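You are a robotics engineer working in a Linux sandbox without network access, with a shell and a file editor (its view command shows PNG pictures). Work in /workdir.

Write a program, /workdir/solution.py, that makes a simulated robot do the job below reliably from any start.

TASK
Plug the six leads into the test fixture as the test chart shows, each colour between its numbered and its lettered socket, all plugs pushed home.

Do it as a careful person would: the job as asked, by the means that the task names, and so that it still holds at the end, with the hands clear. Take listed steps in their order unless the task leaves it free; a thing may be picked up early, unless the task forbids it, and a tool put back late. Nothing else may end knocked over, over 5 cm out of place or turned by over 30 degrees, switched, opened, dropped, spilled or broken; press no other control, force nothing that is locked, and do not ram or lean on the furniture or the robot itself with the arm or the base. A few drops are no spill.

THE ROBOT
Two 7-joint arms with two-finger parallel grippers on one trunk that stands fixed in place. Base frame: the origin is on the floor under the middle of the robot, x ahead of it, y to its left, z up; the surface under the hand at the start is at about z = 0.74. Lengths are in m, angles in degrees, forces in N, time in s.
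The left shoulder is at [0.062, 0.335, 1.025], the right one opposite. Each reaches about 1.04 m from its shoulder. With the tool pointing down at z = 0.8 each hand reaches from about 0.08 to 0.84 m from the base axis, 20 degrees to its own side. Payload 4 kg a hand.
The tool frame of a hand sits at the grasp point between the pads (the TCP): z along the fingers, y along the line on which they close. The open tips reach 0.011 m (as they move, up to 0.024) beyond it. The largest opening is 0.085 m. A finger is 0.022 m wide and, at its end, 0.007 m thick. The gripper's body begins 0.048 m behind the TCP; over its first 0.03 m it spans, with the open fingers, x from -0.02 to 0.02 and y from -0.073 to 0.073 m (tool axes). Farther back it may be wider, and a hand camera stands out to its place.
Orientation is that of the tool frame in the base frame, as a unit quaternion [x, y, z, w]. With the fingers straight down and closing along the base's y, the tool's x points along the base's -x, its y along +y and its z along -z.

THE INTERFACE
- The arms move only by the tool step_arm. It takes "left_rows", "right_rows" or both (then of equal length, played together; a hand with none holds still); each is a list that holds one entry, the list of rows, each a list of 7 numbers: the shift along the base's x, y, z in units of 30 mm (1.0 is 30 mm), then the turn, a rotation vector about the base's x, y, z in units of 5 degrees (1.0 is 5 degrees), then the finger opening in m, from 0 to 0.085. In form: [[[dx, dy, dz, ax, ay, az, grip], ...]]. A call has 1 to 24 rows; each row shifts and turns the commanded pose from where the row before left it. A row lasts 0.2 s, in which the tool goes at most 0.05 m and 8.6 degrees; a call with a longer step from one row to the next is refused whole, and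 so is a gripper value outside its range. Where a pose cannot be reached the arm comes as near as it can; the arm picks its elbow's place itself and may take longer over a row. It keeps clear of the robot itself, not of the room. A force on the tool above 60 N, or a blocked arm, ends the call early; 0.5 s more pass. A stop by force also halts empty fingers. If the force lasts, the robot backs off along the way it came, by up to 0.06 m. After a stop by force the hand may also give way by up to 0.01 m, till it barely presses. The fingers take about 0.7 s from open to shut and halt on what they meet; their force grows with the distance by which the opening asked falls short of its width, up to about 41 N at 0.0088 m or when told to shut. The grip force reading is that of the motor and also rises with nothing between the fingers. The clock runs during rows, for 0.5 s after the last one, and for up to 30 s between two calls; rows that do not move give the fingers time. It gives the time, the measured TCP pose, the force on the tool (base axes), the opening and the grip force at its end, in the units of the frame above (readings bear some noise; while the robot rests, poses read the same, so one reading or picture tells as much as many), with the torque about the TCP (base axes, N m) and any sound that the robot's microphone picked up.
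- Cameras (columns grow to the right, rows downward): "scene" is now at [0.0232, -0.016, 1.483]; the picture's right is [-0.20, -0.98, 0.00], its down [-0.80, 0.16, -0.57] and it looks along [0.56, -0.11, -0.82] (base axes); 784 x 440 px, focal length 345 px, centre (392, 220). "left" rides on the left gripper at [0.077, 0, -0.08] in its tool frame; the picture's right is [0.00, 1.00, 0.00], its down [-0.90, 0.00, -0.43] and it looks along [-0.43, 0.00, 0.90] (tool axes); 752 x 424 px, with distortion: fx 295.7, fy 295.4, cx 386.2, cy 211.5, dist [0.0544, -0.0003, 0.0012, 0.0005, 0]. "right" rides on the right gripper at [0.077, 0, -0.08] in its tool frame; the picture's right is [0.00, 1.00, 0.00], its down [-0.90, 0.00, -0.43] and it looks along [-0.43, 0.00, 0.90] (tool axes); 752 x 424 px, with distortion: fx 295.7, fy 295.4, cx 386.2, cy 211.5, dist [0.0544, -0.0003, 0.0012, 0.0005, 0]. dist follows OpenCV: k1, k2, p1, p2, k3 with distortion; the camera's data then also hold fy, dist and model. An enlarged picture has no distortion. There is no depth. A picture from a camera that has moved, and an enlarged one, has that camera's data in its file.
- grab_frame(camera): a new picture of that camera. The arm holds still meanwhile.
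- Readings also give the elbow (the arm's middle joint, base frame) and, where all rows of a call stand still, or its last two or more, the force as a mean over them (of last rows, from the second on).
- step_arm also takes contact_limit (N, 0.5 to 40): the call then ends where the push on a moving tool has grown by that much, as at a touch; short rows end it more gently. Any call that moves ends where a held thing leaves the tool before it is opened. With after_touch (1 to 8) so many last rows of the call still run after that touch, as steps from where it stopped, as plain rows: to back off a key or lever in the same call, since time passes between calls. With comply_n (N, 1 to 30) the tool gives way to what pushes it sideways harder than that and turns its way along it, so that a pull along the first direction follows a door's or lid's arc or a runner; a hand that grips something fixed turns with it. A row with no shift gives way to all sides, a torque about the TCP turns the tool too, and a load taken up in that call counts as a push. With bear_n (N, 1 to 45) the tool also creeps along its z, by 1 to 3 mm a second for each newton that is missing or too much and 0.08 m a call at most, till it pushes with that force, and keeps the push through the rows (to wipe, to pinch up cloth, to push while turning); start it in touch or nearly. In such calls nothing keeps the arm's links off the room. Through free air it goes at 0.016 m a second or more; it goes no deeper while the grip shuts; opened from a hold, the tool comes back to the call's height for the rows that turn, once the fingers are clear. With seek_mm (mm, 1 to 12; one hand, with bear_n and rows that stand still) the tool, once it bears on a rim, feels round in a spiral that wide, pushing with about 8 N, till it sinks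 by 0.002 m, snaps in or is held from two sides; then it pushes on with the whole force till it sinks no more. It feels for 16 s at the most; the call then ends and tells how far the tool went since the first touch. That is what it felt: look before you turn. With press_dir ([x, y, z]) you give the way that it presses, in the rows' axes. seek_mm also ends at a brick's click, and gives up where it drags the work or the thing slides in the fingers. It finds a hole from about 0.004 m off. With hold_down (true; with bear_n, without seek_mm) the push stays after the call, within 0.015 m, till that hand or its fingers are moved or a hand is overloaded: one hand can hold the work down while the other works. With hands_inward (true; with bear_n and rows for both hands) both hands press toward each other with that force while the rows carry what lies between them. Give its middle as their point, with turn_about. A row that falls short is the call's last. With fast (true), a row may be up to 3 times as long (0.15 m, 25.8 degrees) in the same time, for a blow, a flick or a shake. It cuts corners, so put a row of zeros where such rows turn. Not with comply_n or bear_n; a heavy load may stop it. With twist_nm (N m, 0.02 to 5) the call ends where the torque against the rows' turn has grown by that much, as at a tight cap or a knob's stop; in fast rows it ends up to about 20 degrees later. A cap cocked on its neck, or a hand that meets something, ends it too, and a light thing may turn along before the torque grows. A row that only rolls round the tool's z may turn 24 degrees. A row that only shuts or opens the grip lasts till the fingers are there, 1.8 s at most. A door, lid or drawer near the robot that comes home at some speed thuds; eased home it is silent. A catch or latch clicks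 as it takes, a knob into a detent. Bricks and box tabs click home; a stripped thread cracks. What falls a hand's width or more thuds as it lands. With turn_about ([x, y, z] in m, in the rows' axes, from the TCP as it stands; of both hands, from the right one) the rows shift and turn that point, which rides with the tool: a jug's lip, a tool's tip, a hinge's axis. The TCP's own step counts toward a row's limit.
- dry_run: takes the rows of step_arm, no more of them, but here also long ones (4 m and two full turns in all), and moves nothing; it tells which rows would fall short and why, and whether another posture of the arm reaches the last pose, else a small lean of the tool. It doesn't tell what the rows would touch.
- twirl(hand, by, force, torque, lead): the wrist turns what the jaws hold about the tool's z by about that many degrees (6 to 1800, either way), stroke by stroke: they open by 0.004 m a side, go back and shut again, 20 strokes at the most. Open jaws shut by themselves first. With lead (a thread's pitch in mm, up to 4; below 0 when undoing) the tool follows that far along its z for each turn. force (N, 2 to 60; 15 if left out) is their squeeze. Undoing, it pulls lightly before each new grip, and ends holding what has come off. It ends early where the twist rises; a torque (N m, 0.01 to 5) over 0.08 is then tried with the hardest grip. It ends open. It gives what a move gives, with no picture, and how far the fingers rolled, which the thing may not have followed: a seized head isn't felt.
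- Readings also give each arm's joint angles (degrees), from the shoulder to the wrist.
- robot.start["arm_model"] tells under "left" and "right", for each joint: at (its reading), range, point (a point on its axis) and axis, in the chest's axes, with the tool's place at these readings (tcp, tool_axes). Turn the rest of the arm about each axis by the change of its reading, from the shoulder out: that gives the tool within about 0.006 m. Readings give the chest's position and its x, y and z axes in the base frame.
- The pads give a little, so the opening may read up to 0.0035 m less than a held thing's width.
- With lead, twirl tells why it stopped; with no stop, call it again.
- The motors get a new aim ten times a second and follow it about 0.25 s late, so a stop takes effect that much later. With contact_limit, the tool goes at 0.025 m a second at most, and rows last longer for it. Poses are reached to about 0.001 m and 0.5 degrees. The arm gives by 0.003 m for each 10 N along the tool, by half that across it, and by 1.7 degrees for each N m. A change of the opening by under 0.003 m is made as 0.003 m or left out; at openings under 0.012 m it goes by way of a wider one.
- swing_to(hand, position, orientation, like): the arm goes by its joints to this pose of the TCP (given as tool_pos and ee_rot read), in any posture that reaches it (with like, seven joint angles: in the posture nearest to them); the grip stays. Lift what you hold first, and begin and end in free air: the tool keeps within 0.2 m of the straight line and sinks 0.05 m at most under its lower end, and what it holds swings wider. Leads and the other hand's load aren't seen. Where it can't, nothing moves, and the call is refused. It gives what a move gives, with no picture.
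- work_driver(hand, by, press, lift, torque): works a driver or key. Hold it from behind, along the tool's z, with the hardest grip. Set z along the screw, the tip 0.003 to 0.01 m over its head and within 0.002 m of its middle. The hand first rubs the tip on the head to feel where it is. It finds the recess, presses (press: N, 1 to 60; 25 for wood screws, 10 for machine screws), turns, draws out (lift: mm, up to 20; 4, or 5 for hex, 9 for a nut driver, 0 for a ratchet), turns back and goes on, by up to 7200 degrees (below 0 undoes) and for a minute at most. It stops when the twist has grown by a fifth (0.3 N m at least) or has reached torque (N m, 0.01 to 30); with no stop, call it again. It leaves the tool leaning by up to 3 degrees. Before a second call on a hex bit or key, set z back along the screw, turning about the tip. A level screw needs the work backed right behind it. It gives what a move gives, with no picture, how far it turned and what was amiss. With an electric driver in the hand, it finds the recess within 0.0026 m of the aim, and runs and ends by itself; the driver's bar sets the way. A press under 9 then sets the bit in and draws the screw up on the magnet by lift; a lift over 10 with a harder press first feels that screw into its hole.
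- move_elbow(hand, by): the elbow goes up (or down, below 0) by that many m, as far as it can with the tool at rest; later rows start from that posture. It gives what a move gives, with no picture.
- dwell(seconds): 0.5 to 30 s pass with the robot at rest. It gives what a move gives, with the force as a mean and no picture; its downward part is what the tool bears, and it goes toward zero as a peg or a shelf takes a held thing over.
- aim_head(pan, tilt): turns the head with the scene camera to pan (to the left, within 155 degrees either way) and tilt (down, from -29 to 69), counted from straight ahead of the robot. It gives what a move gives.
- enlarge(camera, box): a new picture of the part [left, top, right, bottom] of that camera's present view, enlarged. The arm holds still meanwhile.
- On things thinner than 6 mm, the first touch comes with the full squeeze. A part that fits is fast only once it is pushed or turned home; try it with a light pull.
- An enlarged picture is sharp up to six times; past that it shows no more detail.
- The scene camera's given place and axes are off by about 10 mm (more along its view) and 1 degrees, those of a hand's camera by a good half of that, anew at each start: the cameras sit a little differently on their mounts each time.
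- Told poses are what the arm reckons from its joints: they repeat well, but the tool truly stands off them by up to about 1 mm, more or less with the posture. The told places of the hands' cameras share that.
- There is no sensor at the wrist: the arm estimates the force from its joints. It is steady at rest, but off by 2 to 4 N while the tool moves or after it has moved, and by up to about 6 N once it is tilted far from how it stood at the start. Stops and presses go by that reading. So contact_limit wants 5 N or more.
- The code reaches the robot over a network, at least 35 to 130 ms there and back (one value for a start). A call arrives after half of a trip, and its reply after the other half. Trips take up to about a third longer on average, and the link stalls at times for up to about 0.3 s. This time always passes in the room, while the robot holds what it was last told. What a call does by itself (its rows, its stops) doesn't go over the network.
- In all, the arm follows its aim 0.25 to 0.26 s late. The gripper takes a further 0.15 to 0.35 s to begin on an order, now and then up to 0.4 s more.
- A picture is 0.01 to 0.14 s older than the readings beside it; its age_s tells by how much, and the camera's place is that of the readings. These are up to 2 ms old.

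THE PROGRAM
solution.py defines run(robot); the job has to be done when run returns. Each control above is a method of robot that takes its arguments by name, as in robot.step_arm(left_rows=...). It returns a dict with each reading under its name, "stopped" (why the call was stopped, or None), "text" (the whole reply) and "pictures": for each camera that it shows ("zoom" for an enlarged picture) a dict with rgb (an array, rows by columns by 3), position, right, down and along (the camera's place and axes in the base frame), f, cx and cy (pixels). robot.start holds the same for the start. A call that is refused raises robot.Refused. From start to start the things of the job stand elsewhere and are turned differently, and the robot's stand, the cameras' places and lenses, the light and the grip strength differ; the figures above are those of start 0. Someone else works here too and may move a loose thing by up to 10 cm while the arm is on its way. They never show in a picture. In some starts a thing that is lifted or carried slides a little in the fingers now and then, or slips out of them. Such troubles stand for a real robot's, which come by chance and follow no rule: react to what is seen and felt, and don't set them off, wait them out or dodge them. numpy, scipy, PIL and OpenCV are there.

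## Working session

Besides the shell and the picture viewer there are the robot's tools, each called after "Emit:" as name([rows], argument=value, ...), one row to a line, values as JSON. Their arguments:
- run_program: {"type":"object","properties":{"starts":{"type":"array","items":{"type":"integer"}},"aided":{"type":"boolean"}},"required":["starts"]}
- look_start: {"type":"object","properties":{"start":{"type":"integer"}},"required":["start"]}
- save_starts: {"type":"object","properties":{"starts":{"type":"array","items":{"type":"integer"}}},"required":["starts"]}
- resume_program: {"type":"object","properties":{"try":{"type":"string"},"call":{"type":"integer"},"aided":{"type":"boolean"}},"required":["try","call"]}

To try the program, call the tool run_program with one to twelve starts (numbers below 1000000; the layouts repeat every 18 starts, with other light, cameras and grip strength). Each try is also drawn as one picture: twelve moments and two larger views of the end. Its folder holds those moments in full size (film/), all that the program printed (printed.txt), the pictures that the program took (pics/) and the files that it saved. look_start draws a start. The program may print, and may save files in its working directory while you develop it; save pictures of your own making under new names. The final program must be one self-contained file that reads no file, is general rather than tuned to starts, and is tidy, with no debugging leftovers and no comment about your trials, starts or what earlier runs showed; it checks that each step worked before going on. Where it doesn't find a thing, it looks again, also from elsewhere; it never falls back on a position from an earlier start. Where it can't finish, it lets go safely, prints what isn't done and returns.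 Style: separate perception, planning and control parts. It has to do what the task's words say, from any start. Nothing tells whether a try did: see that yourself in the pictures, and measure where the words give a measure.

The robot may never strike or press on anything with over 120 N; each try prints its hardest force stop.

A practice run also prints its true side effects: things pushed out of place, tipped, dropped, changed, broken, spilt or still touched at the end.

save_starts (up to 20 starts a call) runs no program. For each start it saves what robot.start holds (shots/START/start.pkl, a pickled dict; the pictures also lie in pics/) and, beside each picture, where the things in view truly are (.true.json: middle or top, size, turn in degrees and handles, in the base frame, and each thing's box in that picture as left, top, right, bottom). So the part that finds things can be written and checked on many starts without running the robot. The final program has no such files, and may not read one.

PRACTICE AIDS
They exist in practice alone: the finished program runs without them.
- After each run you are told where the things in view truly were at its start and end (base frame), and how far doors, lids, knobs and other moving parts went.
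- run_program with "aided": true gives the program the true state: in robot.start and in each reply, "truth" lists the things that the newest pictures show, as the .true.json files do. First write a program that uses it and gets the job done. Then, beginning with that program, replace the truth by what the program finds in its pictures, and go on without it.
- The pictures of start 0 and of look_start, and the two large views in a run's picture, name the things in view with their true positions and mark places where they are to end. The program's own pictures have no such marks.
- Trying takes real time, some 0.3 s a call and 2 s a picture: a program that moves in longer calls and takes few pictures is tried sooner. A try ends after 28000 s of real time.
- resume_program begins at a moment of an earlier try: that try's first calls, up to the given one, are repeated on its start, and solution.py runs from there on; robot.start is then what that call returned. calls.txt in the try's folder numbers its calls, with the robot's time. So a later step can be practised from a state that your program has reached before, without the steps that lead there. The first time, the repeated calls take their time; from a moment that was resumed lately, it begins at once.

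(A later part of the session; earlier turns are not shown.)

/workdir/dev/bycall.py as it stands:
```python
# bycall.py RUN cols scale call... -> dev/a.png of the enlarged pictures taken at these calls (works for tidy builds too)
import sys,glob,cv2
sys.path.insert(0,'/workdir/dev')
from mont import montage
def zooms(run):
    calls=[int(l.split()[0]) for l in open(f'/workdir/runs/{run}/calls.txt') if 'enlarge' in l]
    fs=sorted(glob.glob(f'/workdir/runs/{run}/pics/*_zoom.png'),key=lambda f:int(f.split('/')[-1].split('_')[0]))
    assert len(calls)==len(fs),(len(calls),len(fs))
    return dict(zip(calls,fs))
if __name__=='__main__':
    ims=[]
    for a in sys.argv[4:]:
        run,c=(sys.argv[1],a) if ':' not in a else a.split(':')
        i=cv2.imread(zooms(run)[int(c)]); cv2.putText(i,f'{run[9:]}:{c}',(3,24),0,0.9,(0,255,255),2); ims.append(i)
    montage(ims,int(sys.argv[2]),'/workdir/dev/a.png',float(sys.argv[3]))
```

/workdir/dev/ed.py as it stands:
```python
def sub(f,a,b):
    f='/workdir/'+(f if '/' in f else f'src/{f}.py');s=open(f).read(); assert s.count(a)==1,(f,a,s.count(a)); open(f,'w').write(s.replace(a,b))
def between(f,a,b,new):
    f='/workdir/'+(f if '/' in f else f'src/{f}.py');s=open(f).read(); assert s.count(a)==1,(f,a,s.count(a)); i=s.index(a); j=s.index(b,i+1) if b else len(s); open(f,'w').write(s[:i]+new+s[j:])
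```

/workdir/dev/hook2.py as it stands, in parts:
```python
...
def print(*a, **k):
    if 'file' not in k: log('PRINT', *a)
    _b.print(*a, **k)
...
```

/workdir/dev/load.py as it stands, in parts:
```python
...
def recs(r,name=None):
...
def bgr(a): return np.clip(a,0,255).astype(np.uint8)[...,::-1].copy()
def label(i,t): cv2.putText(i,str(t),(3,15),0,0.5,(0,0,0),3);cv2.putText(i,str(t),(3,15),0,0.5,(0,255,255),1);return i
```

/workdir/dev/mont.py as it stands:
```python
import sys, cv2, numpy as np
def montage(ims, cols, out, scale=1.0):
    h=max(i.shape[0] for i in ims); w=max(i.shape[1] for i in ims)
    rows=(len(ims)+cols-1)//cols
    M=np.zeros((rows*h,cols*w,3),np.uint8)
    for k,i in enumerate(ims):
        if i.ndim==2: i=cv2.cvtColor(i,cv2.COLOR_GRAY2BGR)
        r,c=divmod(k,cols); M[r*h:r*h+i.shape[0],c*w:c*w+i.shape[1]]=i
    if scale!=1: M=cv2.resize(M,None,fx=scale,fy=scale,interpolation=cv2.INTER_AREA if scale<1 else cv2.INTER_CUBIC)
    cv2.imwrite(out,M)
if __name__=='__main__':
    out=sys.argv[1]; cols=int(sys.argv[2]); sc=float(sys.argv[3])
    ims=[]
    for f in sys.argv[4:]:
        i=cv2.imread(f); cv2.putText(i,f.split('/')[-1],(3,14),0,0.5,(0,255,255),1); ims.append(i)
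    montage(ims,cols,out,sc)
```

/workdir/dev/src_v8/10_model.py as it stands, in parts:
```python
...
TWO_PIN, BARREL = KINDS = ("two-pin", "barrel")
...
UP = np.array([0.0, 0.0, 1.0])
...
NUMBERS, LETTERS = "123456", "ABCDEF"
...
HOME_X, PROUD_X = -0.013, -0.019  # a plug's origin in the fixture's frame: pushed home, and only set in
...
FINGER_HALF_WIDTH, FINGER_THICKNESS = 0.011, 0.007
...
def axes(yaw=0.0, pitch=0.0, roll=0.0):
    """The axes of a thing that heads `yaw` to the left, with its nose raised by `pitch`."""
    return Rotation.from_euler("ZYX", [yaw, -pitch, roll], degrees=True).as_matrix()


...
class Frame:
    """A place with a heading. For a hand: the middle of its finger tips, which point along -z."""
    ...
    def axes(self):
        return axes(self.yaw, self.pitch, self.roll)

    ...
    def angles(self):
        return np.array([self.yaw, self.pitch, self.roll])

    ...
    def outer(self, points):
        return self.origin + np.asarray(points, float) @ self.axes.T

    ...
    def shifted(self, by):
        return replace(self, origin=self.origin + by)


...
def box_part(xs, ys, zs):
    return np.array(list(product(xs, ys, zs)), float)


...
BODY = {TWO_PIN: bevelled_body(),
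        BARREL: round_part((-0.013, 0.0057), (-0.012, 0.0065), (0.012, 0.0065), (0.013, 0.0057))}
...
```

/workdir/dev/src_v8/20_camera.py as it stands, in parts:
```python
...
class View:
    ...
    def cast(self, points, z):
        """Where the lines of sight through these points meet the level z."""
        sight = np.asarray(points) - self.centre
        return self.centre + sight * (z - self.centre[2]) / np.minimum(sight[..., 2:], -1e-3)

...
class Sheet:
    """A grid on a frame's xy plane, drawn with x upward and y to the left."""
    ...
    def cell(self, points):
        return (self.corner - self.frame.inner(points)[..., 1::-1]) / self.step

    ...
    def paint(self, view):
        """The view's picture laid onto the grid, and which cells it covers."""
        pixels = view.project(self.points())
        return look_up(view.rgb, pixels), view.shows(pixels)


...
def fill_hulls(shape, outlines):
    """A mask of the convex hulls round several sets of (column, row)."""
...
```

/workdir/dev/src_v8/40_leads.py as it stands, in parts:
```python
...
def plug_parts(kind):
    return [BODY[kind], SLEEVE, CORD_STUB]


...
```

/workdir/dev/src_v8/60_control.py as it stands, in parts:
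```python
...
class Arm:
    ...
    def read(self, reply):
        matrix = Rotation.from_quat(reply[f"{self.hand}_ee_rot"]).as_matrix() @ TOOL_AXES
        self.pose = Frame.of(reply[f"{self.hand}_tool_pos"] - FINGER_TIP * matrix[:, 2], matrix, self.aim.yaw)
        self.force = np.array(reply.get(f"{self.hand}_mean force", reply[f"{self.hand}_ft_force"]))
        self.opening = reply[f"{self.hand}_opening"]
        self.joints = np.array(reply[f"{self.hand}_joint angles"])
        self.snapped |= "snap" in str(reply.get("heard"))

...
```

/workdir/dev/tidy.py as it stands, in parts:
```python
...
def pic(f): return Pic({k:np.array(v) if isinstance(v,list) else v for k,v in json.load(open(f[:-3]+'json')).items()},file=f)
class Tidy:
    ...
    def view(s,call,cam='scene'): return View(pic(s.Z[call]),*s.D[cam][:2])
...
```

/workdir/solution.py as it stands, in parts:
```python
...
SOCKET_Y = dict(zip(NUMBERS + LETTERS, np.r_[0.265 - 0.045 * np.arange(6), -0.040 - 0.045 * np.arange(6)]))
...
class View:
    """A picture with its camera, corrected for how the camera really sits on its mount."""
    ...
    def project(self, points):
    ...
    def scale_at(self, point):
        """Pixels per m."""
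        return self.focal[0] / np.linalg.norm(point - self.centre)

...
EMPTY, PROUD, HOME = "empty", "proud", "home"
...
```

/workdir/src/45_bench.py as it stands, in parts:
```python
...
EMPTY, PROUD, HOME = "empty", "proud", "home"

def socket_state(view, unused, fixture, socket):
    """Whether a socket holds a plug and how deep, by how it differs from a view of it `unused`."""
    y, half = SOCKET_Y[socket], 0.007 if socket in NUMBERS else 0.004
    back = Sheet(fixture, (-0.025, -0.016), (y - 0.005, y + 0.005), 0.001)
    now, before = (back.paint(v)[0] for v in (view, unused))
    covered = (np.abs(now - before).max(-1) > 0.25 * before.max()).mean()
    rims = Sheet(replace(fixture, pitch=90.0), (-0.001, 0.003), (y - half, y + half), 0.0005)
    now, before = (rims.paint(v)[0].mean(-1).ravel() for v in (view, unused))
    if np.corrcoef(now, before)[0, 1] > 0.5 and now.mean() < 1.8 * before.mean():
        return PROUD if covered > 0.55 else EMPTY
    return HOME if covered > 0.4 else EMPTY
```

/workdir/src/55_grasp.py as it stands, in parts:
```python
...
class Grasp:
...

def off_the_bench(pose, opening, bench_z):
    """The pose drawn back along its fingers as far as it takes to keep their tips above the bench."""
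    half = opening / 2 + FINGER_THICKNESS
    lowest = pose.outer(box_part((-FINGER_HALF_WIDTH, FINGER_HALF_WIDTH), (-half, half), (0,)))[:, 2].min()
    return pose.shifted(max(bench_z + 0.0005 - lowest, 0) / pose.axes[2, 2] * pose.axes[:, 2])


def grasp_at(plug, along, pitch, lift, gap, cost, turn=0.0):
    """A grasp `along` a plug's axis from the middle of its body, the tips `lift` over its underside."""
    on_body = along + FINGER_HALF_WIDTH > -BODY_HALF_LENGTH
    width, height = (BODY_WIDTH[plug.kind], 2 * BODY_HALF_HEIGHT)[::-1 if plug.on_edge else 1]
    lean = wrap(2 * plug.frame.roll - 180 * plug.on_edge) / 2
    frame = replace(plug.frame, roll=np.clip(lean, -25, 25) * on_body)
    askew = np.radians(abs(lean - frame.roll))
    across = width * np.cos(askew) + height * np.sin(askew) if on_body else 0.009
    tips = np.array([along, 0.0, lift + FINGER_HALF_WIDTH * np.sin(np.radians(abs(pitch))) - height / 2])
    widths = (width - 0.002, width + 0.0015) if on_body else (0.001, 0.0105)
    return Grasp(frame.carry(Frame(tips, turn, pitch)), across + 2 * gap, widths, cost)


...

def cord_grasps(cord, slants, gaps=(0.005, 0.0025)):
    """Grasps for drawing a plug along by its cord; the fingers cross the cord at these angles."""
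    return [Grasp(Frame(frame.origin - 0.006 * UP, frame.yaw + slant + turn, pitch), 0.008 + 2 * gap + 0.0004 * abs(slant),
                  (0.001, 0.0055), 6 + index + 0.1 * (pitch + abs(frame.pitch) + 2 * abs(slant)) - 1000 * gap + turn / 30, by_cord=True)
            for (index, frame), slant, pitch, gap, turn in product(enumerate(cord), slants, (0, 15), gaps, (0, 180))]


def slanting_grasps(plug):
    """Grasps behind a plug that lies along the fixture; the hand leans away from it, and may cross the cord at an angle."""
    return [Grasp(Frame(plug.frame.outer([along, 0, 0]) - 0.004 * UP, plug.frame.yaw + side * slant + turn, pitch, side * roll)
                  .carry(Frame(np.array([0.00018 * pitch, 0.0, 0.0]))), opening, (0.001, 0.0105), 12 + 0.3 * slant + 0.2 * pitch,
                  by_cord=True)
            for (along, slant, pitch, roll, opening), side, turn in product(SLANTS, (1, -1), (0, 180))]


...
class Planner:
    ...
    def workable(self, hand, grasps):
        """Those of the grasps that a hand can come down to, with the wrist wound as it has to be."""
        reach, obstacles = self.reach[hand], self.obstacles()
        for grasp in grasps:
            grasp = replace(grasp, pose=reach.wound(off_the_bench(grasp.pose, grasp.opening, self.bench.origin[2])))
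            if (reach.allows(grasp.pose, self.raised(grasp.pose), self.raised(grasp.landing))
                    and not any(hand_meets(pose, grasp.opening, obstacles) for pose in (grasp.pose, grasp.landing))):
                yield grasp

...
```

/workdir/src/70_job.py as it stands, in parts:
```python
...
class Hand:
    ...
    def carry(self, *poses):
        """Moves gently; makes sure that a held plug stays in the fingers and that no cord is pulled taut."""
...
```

Emit:
resume_program(try="028_start117", call=184)

```text
start 117: the program ran to its end; ended at 574 s after 144 calls; force stops 0; side effects: none; picture: runs/030_start117/film.png
truly, at the start (base frame, m): red test lead middle [0.424, 0.472, 0.743]; red two-pin plug middle [0.576, 0.439, 0.746], turned -113.0 degrees; red barrel plug middle [0.551, 0.384, 0.746], turned -113.0 degrees; white test lead middle [0.418, 0.209, 0.743]; white two-pin plug middle [0.551, 0.289, 0.746], turned -70.0 degrees; white barrel plug middle [0.571, 0.233, 0.746], turned -70.0 degrees; orange test lead middle [0.4, 0.101, 0.743]; orange two-pin plug middle [0.532, 0.183, 0.746], turned -69.0 degrees; orange barrel plug middle [0.552, 0.126, 0.746], turned -69.0 degrees; yellow test lead middle [0.412, -0.05, 0.744]; yellow two-pin plug middle [0.53, 0.046, 0.746], turned -68.0 degrees; yellow barrel plug middle [0.564, -0.004, 0.746], turned -61.0 degrees; black test lead middle [0.368, -0.034, 0.745]; black two-pin plug middle [0.522, -0.081, 0.747], turned -109.0 degrees; black barrel plug middle [0.485, -0.124, 0.747], turned -124.0 degrees; blue test lead middle [0.393, -0.171, 0.743]
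truly, at the end (base frame, m): red test lead middle [0.424, 0.472, 0.743]; red two-pin plug middle [0.576, 0.439, 0.746], turned -113.0 degrees; red barrel plug middle [0.551, 0.384, 0.746], turned -113.0 degrees; white test lead middle [0.446, 0.241, 0.752]; white two-pin plug middle [0.613, 0.265, 0.79], turned -90.0 degrees; white barrel plug middle [0.571, 0.233, 0.746], turned -69.0 degrees; orange test lead middle [0.472, 0.02, 0.763]; orange two-pin plug middle [0.614, 0.13, 0.79], turned -90.0 degrees; orange barrel plug middle [0.613, -0.085, 0.79], turned -90.0 degrees; yellow test lead middle [0.462, 0.021, 0.75]; yellow two-pin plug middle [0.584, 0.077, 0.746], turned -92.0 degrees; yellow barrel plug middle [0.613, 0.05, 0.79], turned -90.0 degrees; black test lead middle [0.422, -0.109, 0.753]; black two-pin plug middle [0.509, -0.072, 0.746], turned -120.0 degrees; black barrel plug middle [0.613, -0.175, 0.79], turned -91.0 degrees; blue test lead middle [0.423, -0.126, 0.744]
black barrel plug: the fingers shut to 0.0 mm
{('white', 'two-pin'): 'home', ('yellow', 'barrel'): 'home', ('black', 'barrel'): 'home', ('orange', 'barrel'): 'home', ('orange', 'two-pin'): 'home'}
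```

```bash
cd /workdir; python3 dev/turns.py 029; python3 dev/turns.py 030; python3 dev/turns.py 029_start118 '[0,1,2]' 190; python3 dev/turns.py 030_start117 '[0]' 150; cd dev; python3 gv.py 029 '{118:[1]}' | tail -3
```

```text
118: 0.oT:G!t0m 1.wB:R wB 3.rB:AR
117: 0.kB:Gs kB oB oT
[20 479s] ===== tug orange two-pin (606.1 -20.3 789.9 | -0.2 -0.0 0.0) q1.00
[24 496s] grasp (-38.6 11.1 -46.7 | -22.5 15.0 0.0) open 18 yaw -23 snag 0 entry [0. 0. 0.]
[27 501s] PRINT orange two-pin plug: the fingers shut to 0.0 mm
[33 515s] __init__ blat(-83,-148,8,q0.9) blub(-83,-370,-8,q0.8) blut(-76,-310,-8,q0.9) orat(1,55,-8,q0.4) redb(-65,307,-22,q0.9) redt(-45,364,-22,q0.9) whib(-34,127,52,q0.9) yelt(-84,-13,8,q
[33 515s] ===== plain white barrel (591.4 66.7 746.4 | 52.5 0.0 0.0) q0.94
[42 536s] measure_plug white barrel (592.2 67.3 746.1 | 52.9 0.0 -0.0) q0.95 (1.6s)
[42 536s] inspect left
[46 543s] grasp (-28.1 0.0 -0.2 | 0.0 30.0 0.0) open 19 yaw 53 snag 0 entry [0. 0. 0.]
[47 543s] fit_plug 1 white barrel (589.6 64.4 747.5 | 52.9 -0.0 0.0) q0.90 moved (-3.8 0.3 1.4 | 0.1 -0.0 0.0) (0.1s)
[49 547s] took (25.4 0.0 -14.0 | 0.0 -29.9 0.0) 2.7
[49 547s] way_out [-25.   0.   5.] stay=False
[53 553s] resting_pose (512.4 22.1 745.8 | 38.0 29.9 0.0)
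[63 575s] __init__ blat(-83,-148,8,q0.9) blub(-83,-370,-8,q0.8) blut(-76,-310,-8,q0.9) orat(-49,47,8,q0.9) redb(-65,307,-22,q0.9) redt(-45,364,-22,q0.9) whib(-85,96,60,q0.9) yelt(-84,-13,8,q
[63 575s] ===== plain white barrel (540.3 35.9 746.4 | 60.0 0.0 0.0) q0.94
[72 596s] measure_plug white barrel (539.0 34.4 746.6 | 60.7 0.0 -0.0) q0.92 (1.1s)
[72 596s] inspect right
[77 607s] grasp (-4.0 -0.0 -1.9 | 0.0 19.0 -0.0) open 23 yaw 61 snag 0 entry [0. 0. 0.]
[78 607s] fit_plug 1 white barrel (538.3 32.2 747.7 | 60.6 -0.0 -0.0) q0.93 moved (-2.3 -0.5 1.1 | -0.2 -0.0 -0.0) (0.1s)
[80 611s] took (4.5 -0.0 0.9 | 0.0 -19.1 0.0) 13.3
[80 611s] way_out [ -6. -14.   5.] stay=False
[85 623s] fit_plug 1 white barrel (483.1 -145.3 826.3 | 0.3 -17.9 0.2) q0.67 moved (-0.7 -0.3 0.1 | 0.4 0.8 -0.1) (0.0s)
[93 637s]    step_arm heard: snap
[98 642s] plug_in -16.5,-0.1,-0.4/2N -5.5,-0.0,-0.6/9N -3.9,0.0,-1.2/16N -3.8,0.0,-1.2/18N -3.7,0.0,-1.4/21N -3.7,0.0,-1.1/1N -4.1,-0.3,-0.6/12N -0.0,-0.1,-0.5/12N*snap 0.0,-0.1,-0.6/-2N 0.0
[104 656s] __init__ blat(-83,-148,8,q0.9) blub(-83,-370,-8,q0.8) blut(-76,-310,-8,q0.9) orat(-63,18,60,q0.6) redb(-65,307,-22,q0.9) redt(-45,364,-22,q0.9) yelt(-56,-6,8,q0.7)
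[20 332s] ===== tug black barrel (606.5 -175.8 790.1 | 0.1 -0.0 0.0) q1.00
[24 350s] grasp (-127.9 13.3 -49.5 | -10.6 -0.0 0.0) open 18 yaw -10 snag 0 entry [0. 0. 0.]
[26 353s] took (127.2 0.0 49.7 | 0.0 0.1 0.0) 2.0
[26 353s] way_out [-46.  46.   5.] stay=True
[35 371s] __init__ blab(-68,-245,-22,q0.7) blat(-121,-163,-38,q0.7) blub(-93,-331,-30,q0.8) blut(-74,-275,-38,q0.9) orab(-75,37,22,q0.9) orat(-96,93,2
```

View /workdir/dev/b.png

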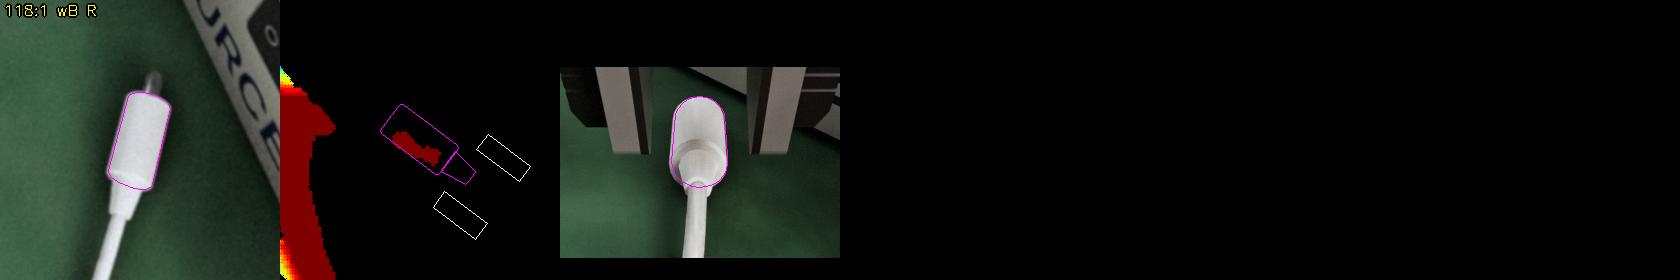

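```bash
cd /workdir; cat > dev/cg.py <<'E'
exec(open('/workdir/dev/load.py').read())
import re
out=[]
for d in sorted(glob.glob('/workdir/runs/0[123]*')):
    r=os.path.basename(d)
    if not os.path.exists(d+'/log.txt') or int(r[:3])<14: continue
    L=open(d+'/log.txt').read().split('\n');I=[i for i,l in enumerate(L) if '] grasp' in l]
    try: G=list(recs(r,'grasp'))
    except Exception as e: continue
    for i,(n,c,(p,g),_) in zip(I,G):
        if g.widths[0]<0.002:
            res=next(l for l in L[i:] if 'took' in l or 'PRINT' in l)
            if 'moved' in res: continue
            out.append((getattr(g,'by_cord',False),round(abs(g.pose.pitch)/5)*5,f"z{(g.pose.origin[2]-.74)*1000:.1f}>{res.split()[-1] if 'took' in res else '!'+res.split()[-2]}"))
for k in sorted({o[:2] for o in out}): print(k,*[o[2] for o in out if o[:2]==k])
E
python3 dev/cg.py; grep -h "calibrate" runs/027_start*/log.txt | awk 'NR%4==2||NR%4==3' | sed -E 's/.*\((.*)\|.*/\1/' | awk '{printf "%s ", $3}'; python3 - <<'E'
import pickle
D=pickle.load(open('/workdir/runs/028_start118/tidy.pkl','rb'));print([D[k][2] for k in ('left','right','scene')])
E
ls runs/029_start118/film
```

```text
(False, 0) z1.3>7.7 z0.0>3.6 z0.6>3.1 z0.6>3.1 z1.4>6.8 z0.9>7.2 z0.5>6.7 z1.1>6.8 z1.1>7.2 z0.9>7.2 z52.3>!0.0 z0.6>6.8 z0.6>7.5 z5.9>6.3 z5.3>6.3 z5.0>6.6 z5.5>2.8 z0.9>6.8 z0.7>6.5 z0.9>7.2 z0.2>6.8 z1.4>6.8 z0.6>6.8 z1.0>7.1 z0.8>6.8
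(False, 5) z1.1>1.5 z8.8>2.9 z1.9>7.0 z8.8>2.8
(False, 10) z8.9>3.2 z6.3>2.7
(False, 15) z3.9>2.9 z5.3>3.2 z4.3>3.3 z3.3>2.4 z3.6>2.9 z3.2>3.0 z3.5>3.3 z3.6>2.9 z3.4>3.1 z47.8>!0.0 z3.9>3.1 z4.1>3.2 z3.5>3.2 z3.8>3.2 z3.4>3.2 z3.3>2.8 z3.6>2.6 z3.5>3.2 z3.1>3.3 z4.0>3.2 z3.6>2.7
(False, 20) z12.8>2.9 z15.4>2.8
(False, 25) z10.0>2.2 z20.4>6.7
(False, 30) z6.4>2.3 z6.3>2.9 z6.7>2.7 z5.9>2.9 z5.3>2.4 z6.5>2.8 z5.9>2.7
(True, 0) z0.2>2.4 z0.6>2.7 z0.6>!0.4 z3.9>2.9 z10.0>3.2 z0.7>2.4 z1.2>3.1 z0.7>5.3 z1.6>2.3 z19.0>2.7 z1.0>3.2 z0.8>3.2 z35.5>2.4 z0.4>3.2 z61.6>!0.0 z69.9>!0.0 z15.3>3.2 z18.8>2.9 z22.4>3.2 z44.3>2.3 z0.5>3.3 z0.6>3.2 z43.4>2.9 z1.2>2.7 z3.2>3.1 z1.7>3.1 z1.2>4.7 z0.6>2.9 z29.8>3.6 z0.1>3.2 z5.2>7.2 z5.2>7.6 z5.2>7.2 z3.1>7.2 z0.8>2.8 z0.5>3.2 z0.6>2.9 z1.2>2.4 z0.6>3.2 z0.5>3.2 z3.1>8.2 z0.7>3.7 z0.7>3.1 z0.7>3.1 z0.7>3.1 z5.1>4.8 z0.8>3.1 z11.2>4.8 z0.8>3.1 z4.9>4.1 z0.8>3.6 z4.4>2.3 z0.6>2.0
(True, 15) z3.5>2.7 z3.5>2.6 z3.4>2.3 z4.1>3.1 z3.6>2.8 z3.4>2.4 z3.5>3.2 z3.5>!0.0 z4.0>2.2 z3.5>2.6 z3.5>2.3 z3.5>2.3 z3.5>2.6 z3.5>2.6 z3.3>2.9 z3.6>2.4 z3.7>4.8 z3.7>!0.0 z3.7>3.1 z3.2>!0.0
790.8 789.9 790.7 789.9 790.2 790.0 789.2 789.4 790.3 789.9 790.1 789.9 790.4 789.7 790.0 789.5 790.2 790.2 791.0 789.7 790.8 790.5 790.2 789.9 [array([ 0.62534728, -0.06020409,  0.78959327]), array([ 0.62460223, -0.0605718 ,  0.79008889]), array([ 0.62496446, -0.06039276,  0.78985508])]
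00_0s.png
01_26s.png
02_51s.png
03_90s.png
04_114s.png
05_165s.png
06_232s.png
07_306s.png
08_394s.png
09_473s.png
10_591s.png
11_724s.png
```

```bash
cd /workdir; python3 - <<'E'
exec(open('/workdir/dev/ed.py').read())
between('55_grasp','def cord_grasps(','def slanting_grasps','''def cord_grasps(cord, slants, gaps=(0.005, 0.0025)):
    """Grasps for drawing a plug along by its cord; the fingers cross the cord at these angles."""
    return [Grasp(Frame(frame.origin - 0.007 * UP, frame.yaw + slant + turn, pitch), 0.008 + 2 * gap + 0.0004 * abs(slant),
                  (0.001, 0.0055), 6 + index + 0.3 * pitch + 0.1 * abs(frame.pitch) + 0.2 * abs(slant) - 1000 * gap + turn / 30,
                  by_cord=True)
            for (index, frame), slant, pitch, gap, turn in product(enumerate(cord), slants, (0, 15), gaps, (0, 180))]


''')
between('55_grasp','def off_the_bench(','def grasp_at','''def off_the_bench(grasp, bench_z):
    """A grasp's pose, drawn back along the fingers to keep their tips above the bench; for a cord they may graze it."""
    pose, half = grasp.pose, grasp.opening / 2 + FINGER_THICKNESS
    lowest = pose.outer(box_part((-FINGER_HALF_WIDTH, FINGER_HALF_WIDTH), (-half, half), (0,)))[:, 2].min()
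    return pose.shifted(max(bench_z + 0.0005 * (not grasp.by_cord) - lowest, 0) / pose.axes[2, 2] * pose.axes[:, 2])


''')
sub('55_grasp','off_the_bench(grasp.pose, grasp.opening, self.bench.origin[2])','off_the_bench(grasp, self.bench.origin[2])')
E
grep -n "off_the_bench" src/*.py | cut -c1-120; python3 dev/x_res2.py "028_start118,265,3,wT yB oB kB,oT" "028_start117,1219,12,wT yB oB kT rT rB bB yT wB oT,"
```

```text
src/55_grasp.py:38:def off_the_bench(grasp, bench_z):
src/55_grasp.py:206:            grasp = replace(grasp, pose=reach.wound(off_the_bench(grasp, self.bench.origin[2])))
```

Emit:
resume_program(try="028_start118", call=265)

```text
start 118: the program ran to its end; ended at 593 s after 76 calls; force stops 0; side effects: none; picture: runs/031_start118/film.png
truly, at the start (base frame, m): red test lead middle [0.429, 0.326, 0.743]; red two-pin plug middle [0.583, 0.303, 0.746], turned -110.0 degrees; red barrel plug middle [0.562, 0.247, 0.746], turned -110.0 degrees; white test lead middle [0.407, 0.073, 0.743]; white two-pin plug middle [0.557, 0.141, 0.746], turned -76.0 degrees; white barrel plug middle [0.549, 0.087, 0.746], turned -69.0 degrees; orange test lead middle [0.389, 0.033, 0.743]; orange two-pin plug middle [0.543, 0.043, 0.747], turned -94.0 degrees; orange barrel plug middle [0.536, -0.016, 0.746], turned -99.0 degrees; yellow test lead middle [0.432, -0.192, 0.743]; yellow two-pin plug middle [0.538, -0.077, 0.746], turned -53.0 degrees; yellow barrel plug middle [0.57, -0.127, 0.746], turned -56.0 degrees; black test lead middle [0.399, -0.262, 0.744]; black two-pin plug middle [0.552, -0.207, 0.746], turned -76.0 degrees; black barrel plug middle [0.546, -0.264, 0.746], turned -77.0 degrees; blue test lead middle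 [0.397, -0.381, 0.743]
truly, at the end (base frame, m): red test lead middle [0.429, 0.326, 0.743]; red two-pin plug middle [0.583, 0.303, 0.746], turned -110.0 degrees; red barrel plug middle [0.562, 0.247, 0.746], turned -110.0 degrees; white test lead middle [0.483, 0.011, 0.754]; white two-pin plug middle [0.614, 0.115, 0.79], turned -90.0 degrees; white barrel plug middle [0.594, 0.045, 0.747], turned -25.0 degrees; orange test lead middle [0.472, -0.126, 0.76]; orange two-pin plug middle [0.614, -0.02, 0.79], turned -90.0 degrees; orange barrel plug middle [0.612, -0.235, 0.789], turned -91.0 degrees; yellow test lead middle [0.448, -0.143, 0.752]; yellow two-pin plug middle [0.545, -0.072, 0.746], turned -84.0 degrees; yellow barrel plug middle [0.613, -0.1, 0.79], turned -89.0 degrees; black test lead middle [0.435, -0.3, 0.753]; black two-pin plug middle [0.545, -0.208, 0.746], turned -81.0 degrees; black barrel plug middle [0.612, -0.325, 0.789], turned -90.0 degrees; blue test lead middle [0.397, -0.381, 0.743]
orange two-pin plug: the fingers shut to 0.0 mm
{('white', 'two-pin'): 'home', ('yellow', 'barrel'): 'home', ('orange', 'barrel'): 'home', ('black', 'barrel'): 'home', ('orange', 'two-pin'): 'home'}
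```

Emit:
resume_program(try="028_start117", call=1219)

```text
start 117: the program ran to its end; ended at 3032 s after 262 calls; force stops 0; side effects: none; picture: runs/032_start117/film.png
truly, at the start (base frame, m): red test lead middle [0.424, 0.472, 0.743]; red two-pin plug middle [0.576, 0.439, 0.746], turned -113.0 degrees; red barrel plug middle [0.551, 0.384, 0.746], turned -113.0 degrees; white test lead middle [0.418, 0.209, 0.743]; white two-pin plug middle [0.551, 0.289, 0.746], turned -70.0 degrees; white barrel plug middle [0.571, 0.233, 0.746], turned -70.0 degrees; orange test lead middle [0.4, 0.101, 0.743]; orange two-pin plug middle [0.532, 0.183, 0.746], turned -69.0 degrees; orange barrel plug middle [0.552, 0.126, 0.746], turned -69.0 degrees; yellow test lead middle [0.412, -0.05, 0.744]; yellow two-pin plug middle [0.53, 0.046, 0.746], turned -68.0 degrees; yellow barrel plug middle [0.564, -0.004, 0.746], turned -61.0 degrees; black test lead middle [0.368, -0.034, 0.745]; black two-pin plug middle [0.522, -0.081, 0.747], turned -109.0 degrees; black barrel plug middle [0.485, -0.124, 0.747], turned -124.0 degrees; blue test lead middle [0.393, -0.171, 0.743]
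truly, at the end (base frame, m): red test lead middle [0.489, 0.048, 0.766]; red two-pin plug middle [0.613, 0.219, 0.79], turned -89.0 degrees; red barrel plug middle [0.609, -0.129, 0.789], turned -92.0 degrees; white test lead middle [0.482, 0.146, 0.759]; white two-pin plug middle [0.613, 0.265, 0.79], turned -90.0 degrees; white barrel plug middle [0.613, 0.005, 0.79], turned -91.0 degrees; orange test lead middle [0.481, 0.032, 0.757]; orange two-pin plug middle [0.614, 0.13, 0.79], turned -90.0 degrees; orange barrel plug middle [0.613, -0.085, 0.79], turned -89.0 degrees; yellow test lead middle [0.488, 0.19, 0.759]; yellow two-pin plug middle [0.614, 0.355, 0.79], turned -89.0 degrees; yellow barrel plug middle [0.613, 0.05, 0.79], turned -91.0 degrees; black test lead middle [0.505, 0.019, 0.759]; black two-pin plug middle [0.614, 0.175, 0.79], turned -90.0 degrees; black barrel plug middle [0.613, -0.175, 0.79], turned -92.0 degrees; blue test lead middle [0.514, 0.113, 0.767]
black barrel plug: the fingers shut to 0.0 mm
blue two-pin plug: the fingers shut to 1.2 mm
{('white', 'two-pin'): 'home', ('yellow', 'barrel'): 'home', ('orange', 'barrel'): 'home', ('black', 'two-pin'): 'home', ('red', 'two-pin'): 'home', ('red', 'barrel'): 'home', ('blue', 'barrel'): 'home', ('yellow', 'two-pin'): 'home', ('white', 'barrel'): 'home', ('orange', 'two-pin'): 'home', ('black', 'barrel'): 'home', ('blue', 'two-pin'): 'home'}
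```

```bash
cd /workdir; python3 dev/turns.py 031; python3 dev/turns.py 032
```

```text
118: 0.oT:Gs oT
117: 0.kB:e!t0m 1.kB:s 2.kB:es 3.kB:k+ 4.bT:r29s 5.bT:r58s 6.bT:r18e!t1m 7.bT:r14R 8.bT:e+
```

```bash
cd /workdir; cp dev/final_v8.py solution.py
python3 dev/turns.py 032_start117 '[3,8]' 330 | grep -E "plug_in|grasp|SLACK|=====|contact|push"; python3 - <<'E'
exec(open('/workdir/dev/tidy.py').read())
T=Tidy('028_start117');Z=zooms('032_start117');fx=T.fx['scene'];f0=pic(T.Z[T.calls[4]])
ims=[]
for c,f in Z.items():
    p=pic(f)
    if abs(p['f']-f0['f'])<1 and abs(p['cx']-f0['cx'])<1:
        v=View(p,*T.D['scene'][:2]);x,y=np.int32(v.project(fx.outer([-.012,SOCKET_Y['E'],0])))
        ims.append(label(cv2.resize(bgr(v.rgb)[y-35:y+35,x-75:x+35],None,fx=3,fy=3,interpolation=cv2.INTER_CUBIC),c))
print(v.scale_at(fx.origin),v.size)
montage(ims,5,'/workdir/dev/a.png',0.9)
E
cat dev/t_sock.py | head -40
```

```text
[79 2694s] ===== plain black barrel (539.6 -205.0 746.6 | -67.5 0.0 0.0) q0.80
[92 2714s] grasp (-5.0 0.0 -3.2 | 0.0 12.0 0.0) open 23 yaw -65 snag 0 entry [0. 0. 0.]
[114 2761s] plug_in -15.1,-0.5,1.5/-2N -6.6,0.6,0.3/12N -6.3,0.6,0.4/14N -6.3,0.6,0.0/0N -6.3,0.6,0.0/1N -5.8,-0.5,0.2/7N -5.8,-0.5,0.2/6N -5.5,-0.5,0.3/16N -1.8,-0.4,0.4/15N*snap -1.7,-0.4,0.2/9N -1.7,-0.5,0.2/9N -1.7,-0.4,0.2/9N -1.7,-0.4,0.2/9N -1.7,-0.4,0.2/0N
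[223 2965s] ===== plain blue two-pin (357.7 139.6 746.6 | 37.5 0.0 0.0) q0.84
[237 2987s] grasp (-5.0 0.0 -3.2 | 0.0 12.0 -0.0) open 24 yaw 41 snag 25 entry [ 8.  8. 14.]
[256 3020s] plug_in -17.0,-0.0,0.1/2N -6.3,-0.4,-0.8/8N -3.8,-0.4,-0.8/14N -3.4,-0.5,-0.7/15N -2.8,-0.5,-0.5/17N 1.1,-0.5,-0.8/18N*snap 1.1,-0.5,-1.1/1N 1.1,-0.5,-1.1/1N 1.1,-0.5,-1.1/1N 1.1,-0.5,-1.1/2N 1.0,0.4,0.2/0N
exec(open('/workdir/dev/load.py').read())
CH={('yellow',TWO_PIN):'1',('yellow',BARREL):'A',('blue',TWO_PIN):'2',('blue',BARREL):'C',('white',TWO_PIN):'3',('white',BARREL):'B',('red',TWO_PIN):'4',('red',BARREL):'E',('black',TWO_PIN):'5',('black',BARREL):'F',('orange',TWO_PIN):'6',('orange',BARREL):'D'}
import json
rows=[]
for d in sorted(glob.glob('/workdir/runs/02[01]_*')):
    r=d.split('/')[-1]
    files=sorted((f for f in glob.glob(d+'/pics/*.png') if not os.path.basename(f).startswith('000')),key=lambda f:int(os.path.basename(f).split('_')[0]))
    def view(n,like):
        j=json.load(open(files[n][:-3]+'json'))
        p={k:(np.array(v) if isinstance(v,list) else v) for k,v in j.items()};p['rgb']=cv2.imread(files[n])[...,::-1].copy()
        v=View(p,np.zeros(6),like.balance);v.centre=like.centre;v.axes=like.axes;return v
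    unused=None
    for n,c,o,t in recs(r,'layout'):
        s=o[0][0];v0=s.view;fx=o[1];wanted=o[3]
        k=v0.picture['n']
        if unused is None: unused=view(k-2,v0)
        v=view(k-1,v0)
        for name,sock in CH.items():
            y=SOCKET_Y[sock];half=0.007 if sock in NUMBERS else 0.004
            out=[]
            for z,xs in (BODY_HALF_HEIGHT,(-0.028,-0.02)),(0,(-0.025,-0.016)):
                back = Sheet(fx.shifted(z * UP), xs, (y - 0.005, y + 0.005), 0.001)
                now, before = (back.paint(w)[0] for w in (v, unused))
                out.append((np.abs(now - before).max(-1) > 0.25 * before.max()).mean())
            rims = Sheet(replace(fx, pitch=90.0), (-0.001, 0.003), (y - half, y + half), 0.0005)
            now, before = (rims.paint(w)[0].mean(-1).ravel() for w in (v, unused))
            rows.append((r,c,sock,name not in wanted,*out,np.corrcoef(now,before)[0,1],now.mean()/before.mean()))
pickle.dump(rows,open('/workdir/dev/sock.pkl','wb'))
for sock in NUMBERS+LETTERS:
    for seated in 0,1:
        a=np.array([r[4:] for r in rows if r[2]==sock and r[3]==seated and not (r[0]=='021_start51' and sock=='F' and r[1]>640)])
        print(sock,seated,len(a),'min',a.min(0).round(2),'max',a.max(0).round(2))
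print([np.round(r[4:],2) for r in rows if (r[0]=='021_start51' and r[2]=='F' and r[1]>640)][:3])Traceback (most recent call last):
  File "<stdin>", line 2, in <module>
  File "/workdir/dev/bycall.py", line 8, in zooms
    assert len(calls)==len(fs),(len(calls),len(fs))
           ^^^^^^^^^^^^^^^^^^^
AssertionError: (360, 66)
```

View /workdir/dev/a.png

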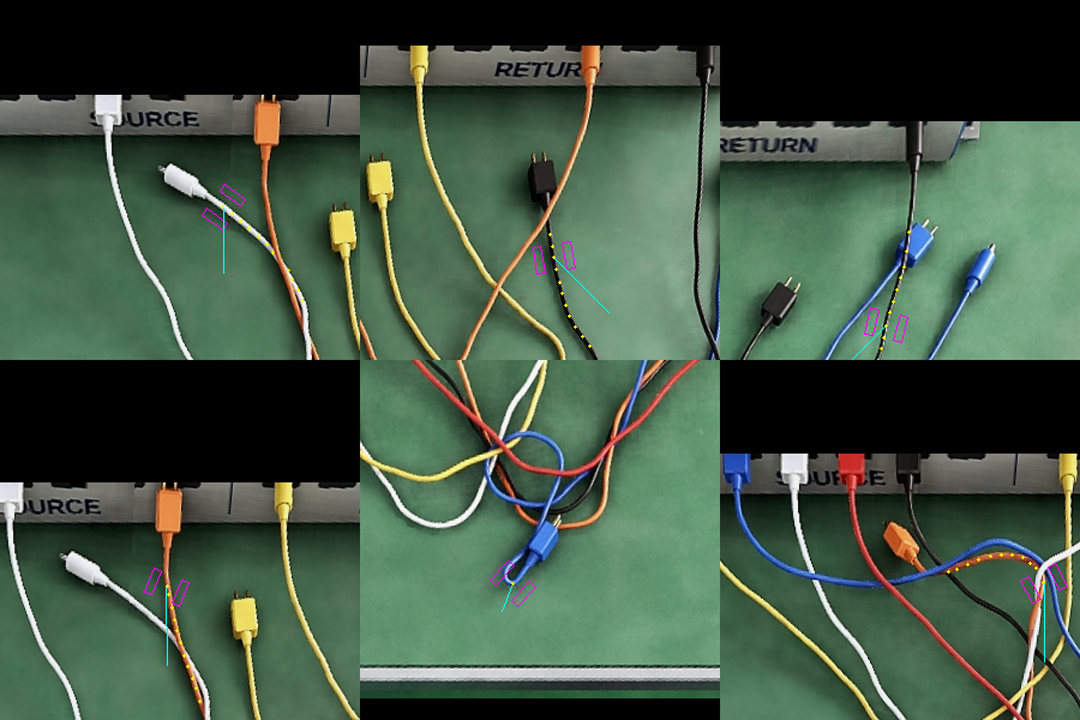

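```bash
cd /workdir; sed -i 's/    assert len(calls)==len(fs),(len(calls),len(fs))/    calls=calls[len(calls)-len(fs):]/' dev/bycall.py; python3 - <<'E'
exec(open('/workdir/dev/tidy.py').read())
T=Tidy('028_start117');Z=zooms('032_start117');fx=T.fx['scene'];f0=pic(T.Z[T.calls[4]])
ims=[]
for c,f in Z.items():
    p=pic(f)
    if abs(p['f']-f0['f'])<1 and abs(p['cx']-f0['cx'])<1:
        v=View(p,*T.D['scene'][:2]);x,y=np.int32(v.project(fx.outer([-.012,SOCKET_Y['E'],0])))
        ims.append(label(cv2.resize(bgr(v.rgb)[y-35:y+35,x-75:x+35],None,fx=3,fy=3,interpolation=cv2.INTER_CUBIC),c-1219))
print(v.scale_at(fx.origin),v.size)
montage(ims,5,'/workdir/dev/a.png',0.9)
E
```

```text
1219.2905890824863 [784 440]
```

View /workdir/dev/a.png

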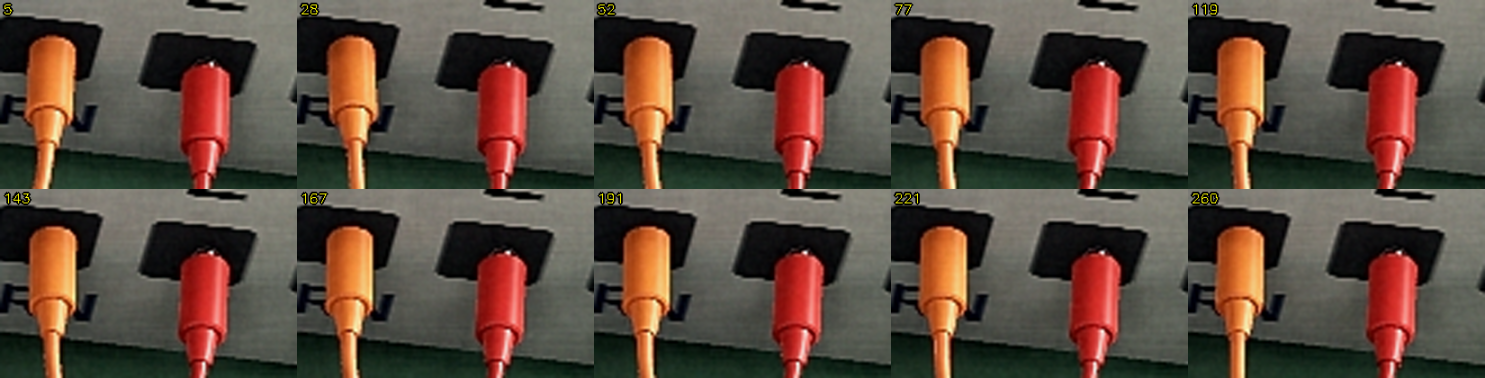

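```bash
cd /workdir; python3 - <<'E'
exec(open('/workdir/dev/ed.py').read())
sub('45_bench','''def socket_state(view''','''def standing_out(view, unused, fixture, socket):
    """By how much a plug stands out further than one that is home, going by its outline against the `unused` fixture."""
    y, kind = SOCKET_Y[socket], TWO_PIN if socket in NUMBERS else BARREL
    sheet = Sheet(fixture, (-0.046, 0.012), (y - 0.018, y + 0.018), 0.0004)

    def cover(x, parts):
        plug = fixture.carry(Frame(np.array([x, y, 0.0])))
        return fill_hulls(sheet.shape, [sheet.cell(view.cast(plug.outer(part), fixture.origin[2])) for part in parts]) > 0

    now, before = (sheet.paint(v)[0] for v in (view, unused))
    colour = np.median(now[cover(PROUD_X, [BODY[kind]])], axis=0)
    unlike_panel, unlike_plug = (np.abs(now - other).max(-1).clip(0, 0.4 * before.max()) for other in (before, colour))
    return max(np.arange(-0.002, 0.01, 0.0005), key=lambda out: (unlike_panel - unlike_plug)[cover(HOME_X - out, plug_parts(kind))].sum())


def socket_state(view''')
E
cat > dev/t_gap.py <<'E'
exec(open('/workdir/dev/tidy.py').read())
rows=[]
def faces(run,T):
    f0=pic(T.Z[T.calls[4]])
    for c,f in zooms(run).items():
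        p=pic(f)
        if abs(p['f']-f0['f'])<1 and abs(p['cx']-f0['cx'])<1 and abs(p['cy']-f0['cy'])<1: yield c,View(p,*T.D['scene'][:2])
if __name__=='__main__' and len(sys.argv)>1:
  for run in [os.path.basename(d) for a in sys.argv[2:] for d in sorted(glob.glob(f'/workdir/runs/{a}*'))]:
    T=Tidy({'032_start117':'028_start117','026_start62':'025_start62'}.get(run,run));u=T.view(T.calls[4]);fx=T.fx['scene']
    F=list(faces(run,T))
    for c,v in F[::-1][::1 if run=='027_start70' else 3]:
        for s in SOCKET_Y:
            st=socket_state(v,u,fx,s)
            if st!=EMPTY: rows.append((run,c,s,st,round(1000*standing_out(v,u,fx,s),1)))
  pickle.dump(rows,open(f'/workdir/dev/gap{sys.argv[1]}.pkl','wb'))
E
cat > dev/t_gap2.py <<'E'
import pickle,collections
R=sum((pickle.load(open(f'/workdir/dev/gap{i}.pkl','rb')) for i in (1,2)),[])
for s in '123456ABCDEF': print(s,*[f'{k}:{n}' for k,n in sorted(collections.Counter(float(r[4]) for r in R if r[2]==s).items())])
print([(r[0][:4]+r[0][9:],*r[1:4],float(r[4])) for r in R if r[4]>=2.5 or r[3]!='home'][:60])
E
(python3 dev/t_gap.py 1 032 026 028 025 & python3 dev/t_gap.py 2 027 021; wait); python3 dev/t_gap2.py
```

```text
1 0.0:6 0.5:112 1.0:74 1.5:27 2.0:6 2.5:1
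2 0.0:1 0.5:33 1.0:33 1.5:11 2.0:7 9.0:3 9.5:4
3 0.0:14 0.5:187 1.0:45 1.5:37 2.0:5
4 0.0:2 0.5:52 1.0:36 1.5:15 2.0:5 9.5:3
5 0.0:25 0.5:96 1.0:43 1.5:4 2.0:1 2.5:8 3.0:2 3.5:2 9.0:1 9.5:5
6 0.0:11 0.5:186 1.0:70 1.5:8 2.0:1 9.5:6
A 0.0:29 0.5:127 1.0:74 1.5:53 2.0:11 3.0:2
B -0.5:1 0.0:58 0.5:66 1.0:60 1.5:8 7.0:1 9.5:1
C 0.0:6 0.5:32 1.0:50 1.5:19 2.0:6 3.5:1 5.0:3 5.5:1
D 0.0:21 0.5:133 1.0:63 1.5:44 2.0:15
E 0.0:7 0.5:53 1.0:22 1.5:12 2.0:1 4.5:1 5.0:3
F -0.5:8 0.0:18 0.5:88 1.0:50 1.5:103 2.0:1 9.0:2 9.5:7
[('032_117', 1479, 'C', 'home', 5.0), ('032_117', 1479, 'E', 'home', 4.5), ('032_117', 1386, '2', 'proud', 9.5), ('032_117', 1386, 'C', 'home', 5.0), ('032_117', 1386, 'E', 'home', 5.0), ('032_117', 1296, '2', 'proud', 9.5), ('032_117', 1296, 'C', 'home', 5.5), ('032_117', 1296, 'E', 'home', 5.0), ('032_117', 1224, '2', 'proud', 9.5), ('032_117', 1224, 'C', 'home', 5.0), ('032_117', 1224, 'E', 'home', 5.0), ('028_117', 600, 'F', 'home', 9.5), ('028_117', 510, 'F', 'home', 9.0), ('028_117', 419, 'F', 'home', 9.5), ('028_117', 380, 'F', 'home', 9.5), ('028_117', 341, 'F', 'home', 9.5), ('028_117', 302, 'F', 'home', 9.5), ('028_117', 263, 'F', 'home', 9.5), ('028_117', 224, 'F', 'home', 9.5), ('028_117', 185, 'F', 'home', 9.0), ('028_118', 487, '6', 'home', 9.5), ('028_118', 448, '6', 'home', 9.5), ('028_118', 409, '6', 'home', 9.5), ('028_118', 370, '6', 'home', 9.5), ('028_118', 331, '6', 'home', 9.5), ('028_118', 292, '6', 'home', 9.5), ('027_70', 439, 'B', 'proud', 7.0), ('027_91', 970, '5', 'home', 9.5), ('027_91', 783, 'A', 'home', 3.0), ('027_91', 708, 'A', 'home', 3.0), ('021_42', 466, '1', 'home', 2.5), ('021_47', 658, '5', 'home', 3.5), ('021_47', 550, '5', 'home', 3.5), ('021_47', 436, '5', 'home', 3.0), ('021_50', 672, 'C', 'home', 3.5), ('021_51', 1559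, '5', 'home', 2.5), ('021_51', 1451, '5', 'home', 2.5), ('021_51', 1343, '5', 'home', 2.5), ('021_51', 1235, '5', 'home', 2.5), ('021_51', 1127, '5', 'home', 2.5), ('021_51', 1000, '5', 'home', 3.0), ('021_51', 853, '4', 'proud', 9.5), ('021_51', 853, '5', 'home', 2.5), ('021_51', 745, '4', 'proud', 9.5), ('021_51', 745, '5', 'home', 2.5), ('021_51', 602, '4', 'proud', 9.5), ('021_51', 602, '5', 'home', 2.5), ('021_51', 498, '2', 'proud', 9.5), ('021_51', 498, '5', 'proud', 9.5), ('021_51', 498, 'B', 'proud', 9.5), ('021_51', 403, '2', 'proud', 9.0), ('021_51', 403, '5', 'proud', 9.5), ('021_51', 316, '2', 'proud', 9.0), ('021_51', 316, '5', 'proud', 9.5), ('021_51', 244, '2', 'proud', 9.0), ('021_51', 244, '5', 'proud', 9.5), ('021_51', 152, '5', 'proud', 9.0)]
```

```bash
cd /workdir; python3 - <<'E'
exec(open('/workdir/dev/tidy.py').read())
import collections
R=sum((pickle.load(open(f'/workdir/dev/gap{i}.pkl','rb')) for i in (1,2)),[])
G=collections.defaultdict(list)
for r in sorted(R):
    if r[4]<6: G[r[0],r[2]].append(float(r[4]))
print(collections.Counter(max(v)-v[0] for v in G.values()))
print({k:v for k,v in G.items() if max(v)-v[0]>=1})
ims=[]
for run,c,s in (('027_start91',708,'A'),('021_start47',658,'5'),('021_start50',672,'C'),('021_start51',1559,'5'),('021_start42',466,'1'),('027_start91',970,'5')):
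    T=Tidy(run);v=T.view(c);fx=T.fx['scene'];x,y=np.int32(v.project(fx.outer([-.014,SOCKET_Y[s],0])))
    im=cv2.resize(bgr(v.rgb)[y-35:y+35,x-30:x+30],None,fx=4,fy=4,interpolation=cv2.INTER_CUBIC)
    cv2.polylines(im,[cv2.convexHull(np.int32((v.project(fx.outer(BODY[TWO_PIN if s in NUMBERS else BARREL]+[HOME_X,SOCKET_Y[s],0]))-(x-30,y-35)+.5)*4))],True,(255,0,255),1)
    ims.append(label(im,run[9:]+s))
montage(ims,6,'/workdir/dev/a.png')
E
```

```text
Counter({0.0: 448, 0.5: 113, 1.0: 15, 1.5: 5})
{('021_start47', 'F'): [0.0, 0.5, 1.0, 1.5, 1.5, 1.5], ('021_start52', 'A'): [0.5, 1.0, 1.5, 1.5], ('021_start55', 'F'): [0.5, 1.0, 1.5, 1.5, 1.5, 1.5, 1.5], ('021_start63', 'F'): [0.5, 0.5, 0.5, 0.5, 0.5, 0.5, 0.5, 0.5, 0.5, 0.5, 1.5, 0.5], ('021_start66', 'A'): [0.5, 1.0, 1.5, 2.0, 2.0], ('025_start69', 'A'): [0.5, 1.5, 1.0, 1.5, 1.5, 1.5, 1.5], ('025_start73', 'F'): [0.5, 1.5, 1.5], ('025_start77', 'F'): [0.0, 0.0, 0.0, 0.0, 1.5], ('025_start77', 'D'): [0.0, 1.0, 1.0, 1.0], ('025_start79', 'D'): [0.5, 1.5, 1.5, 1.5, 1.5], ('025_start79', '5'): [0.0, 0.5, 0.5, 1.0], ('025_start81', 'F'): [1.0, 1.5, 1.5, 1.5, 1.5, 2.0], ('025_start84', 'F'): [0.5, 1.0, 1.0, 1.5, 1.5, 1.5], ('027_start65', 'F'): [0.5, 1.0, 1.5, 1.5, 1.5], ('027_start65', '5'): [1.0, 1.0, 2.0], ('027_start91', 'A'): [1.5, 1.5, 2.0, 2.0, 1.5, 2.0, 3.0, 3.0, 0.0, 1.0], ('027_start91', 'F'): [0.0, 0.0, 0.0, 0.5, 0.5, 1.5, 1.5, 0.0, 0.0, 1.5], ('027_start91', 'B'): [0.0, 0.0, 0.0, 0.5, 0.5, 0.5, 0.5, 1.0, 0.5], ('027_start91', '4'): [0.5, 0.5, 1.0, 0.5, 1.5, 1.5, 1.5], ('027_start91', 'E'): [0.0, 0.5, 0.5, 0.5, 1.0, 1.0, 1.0]}
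```

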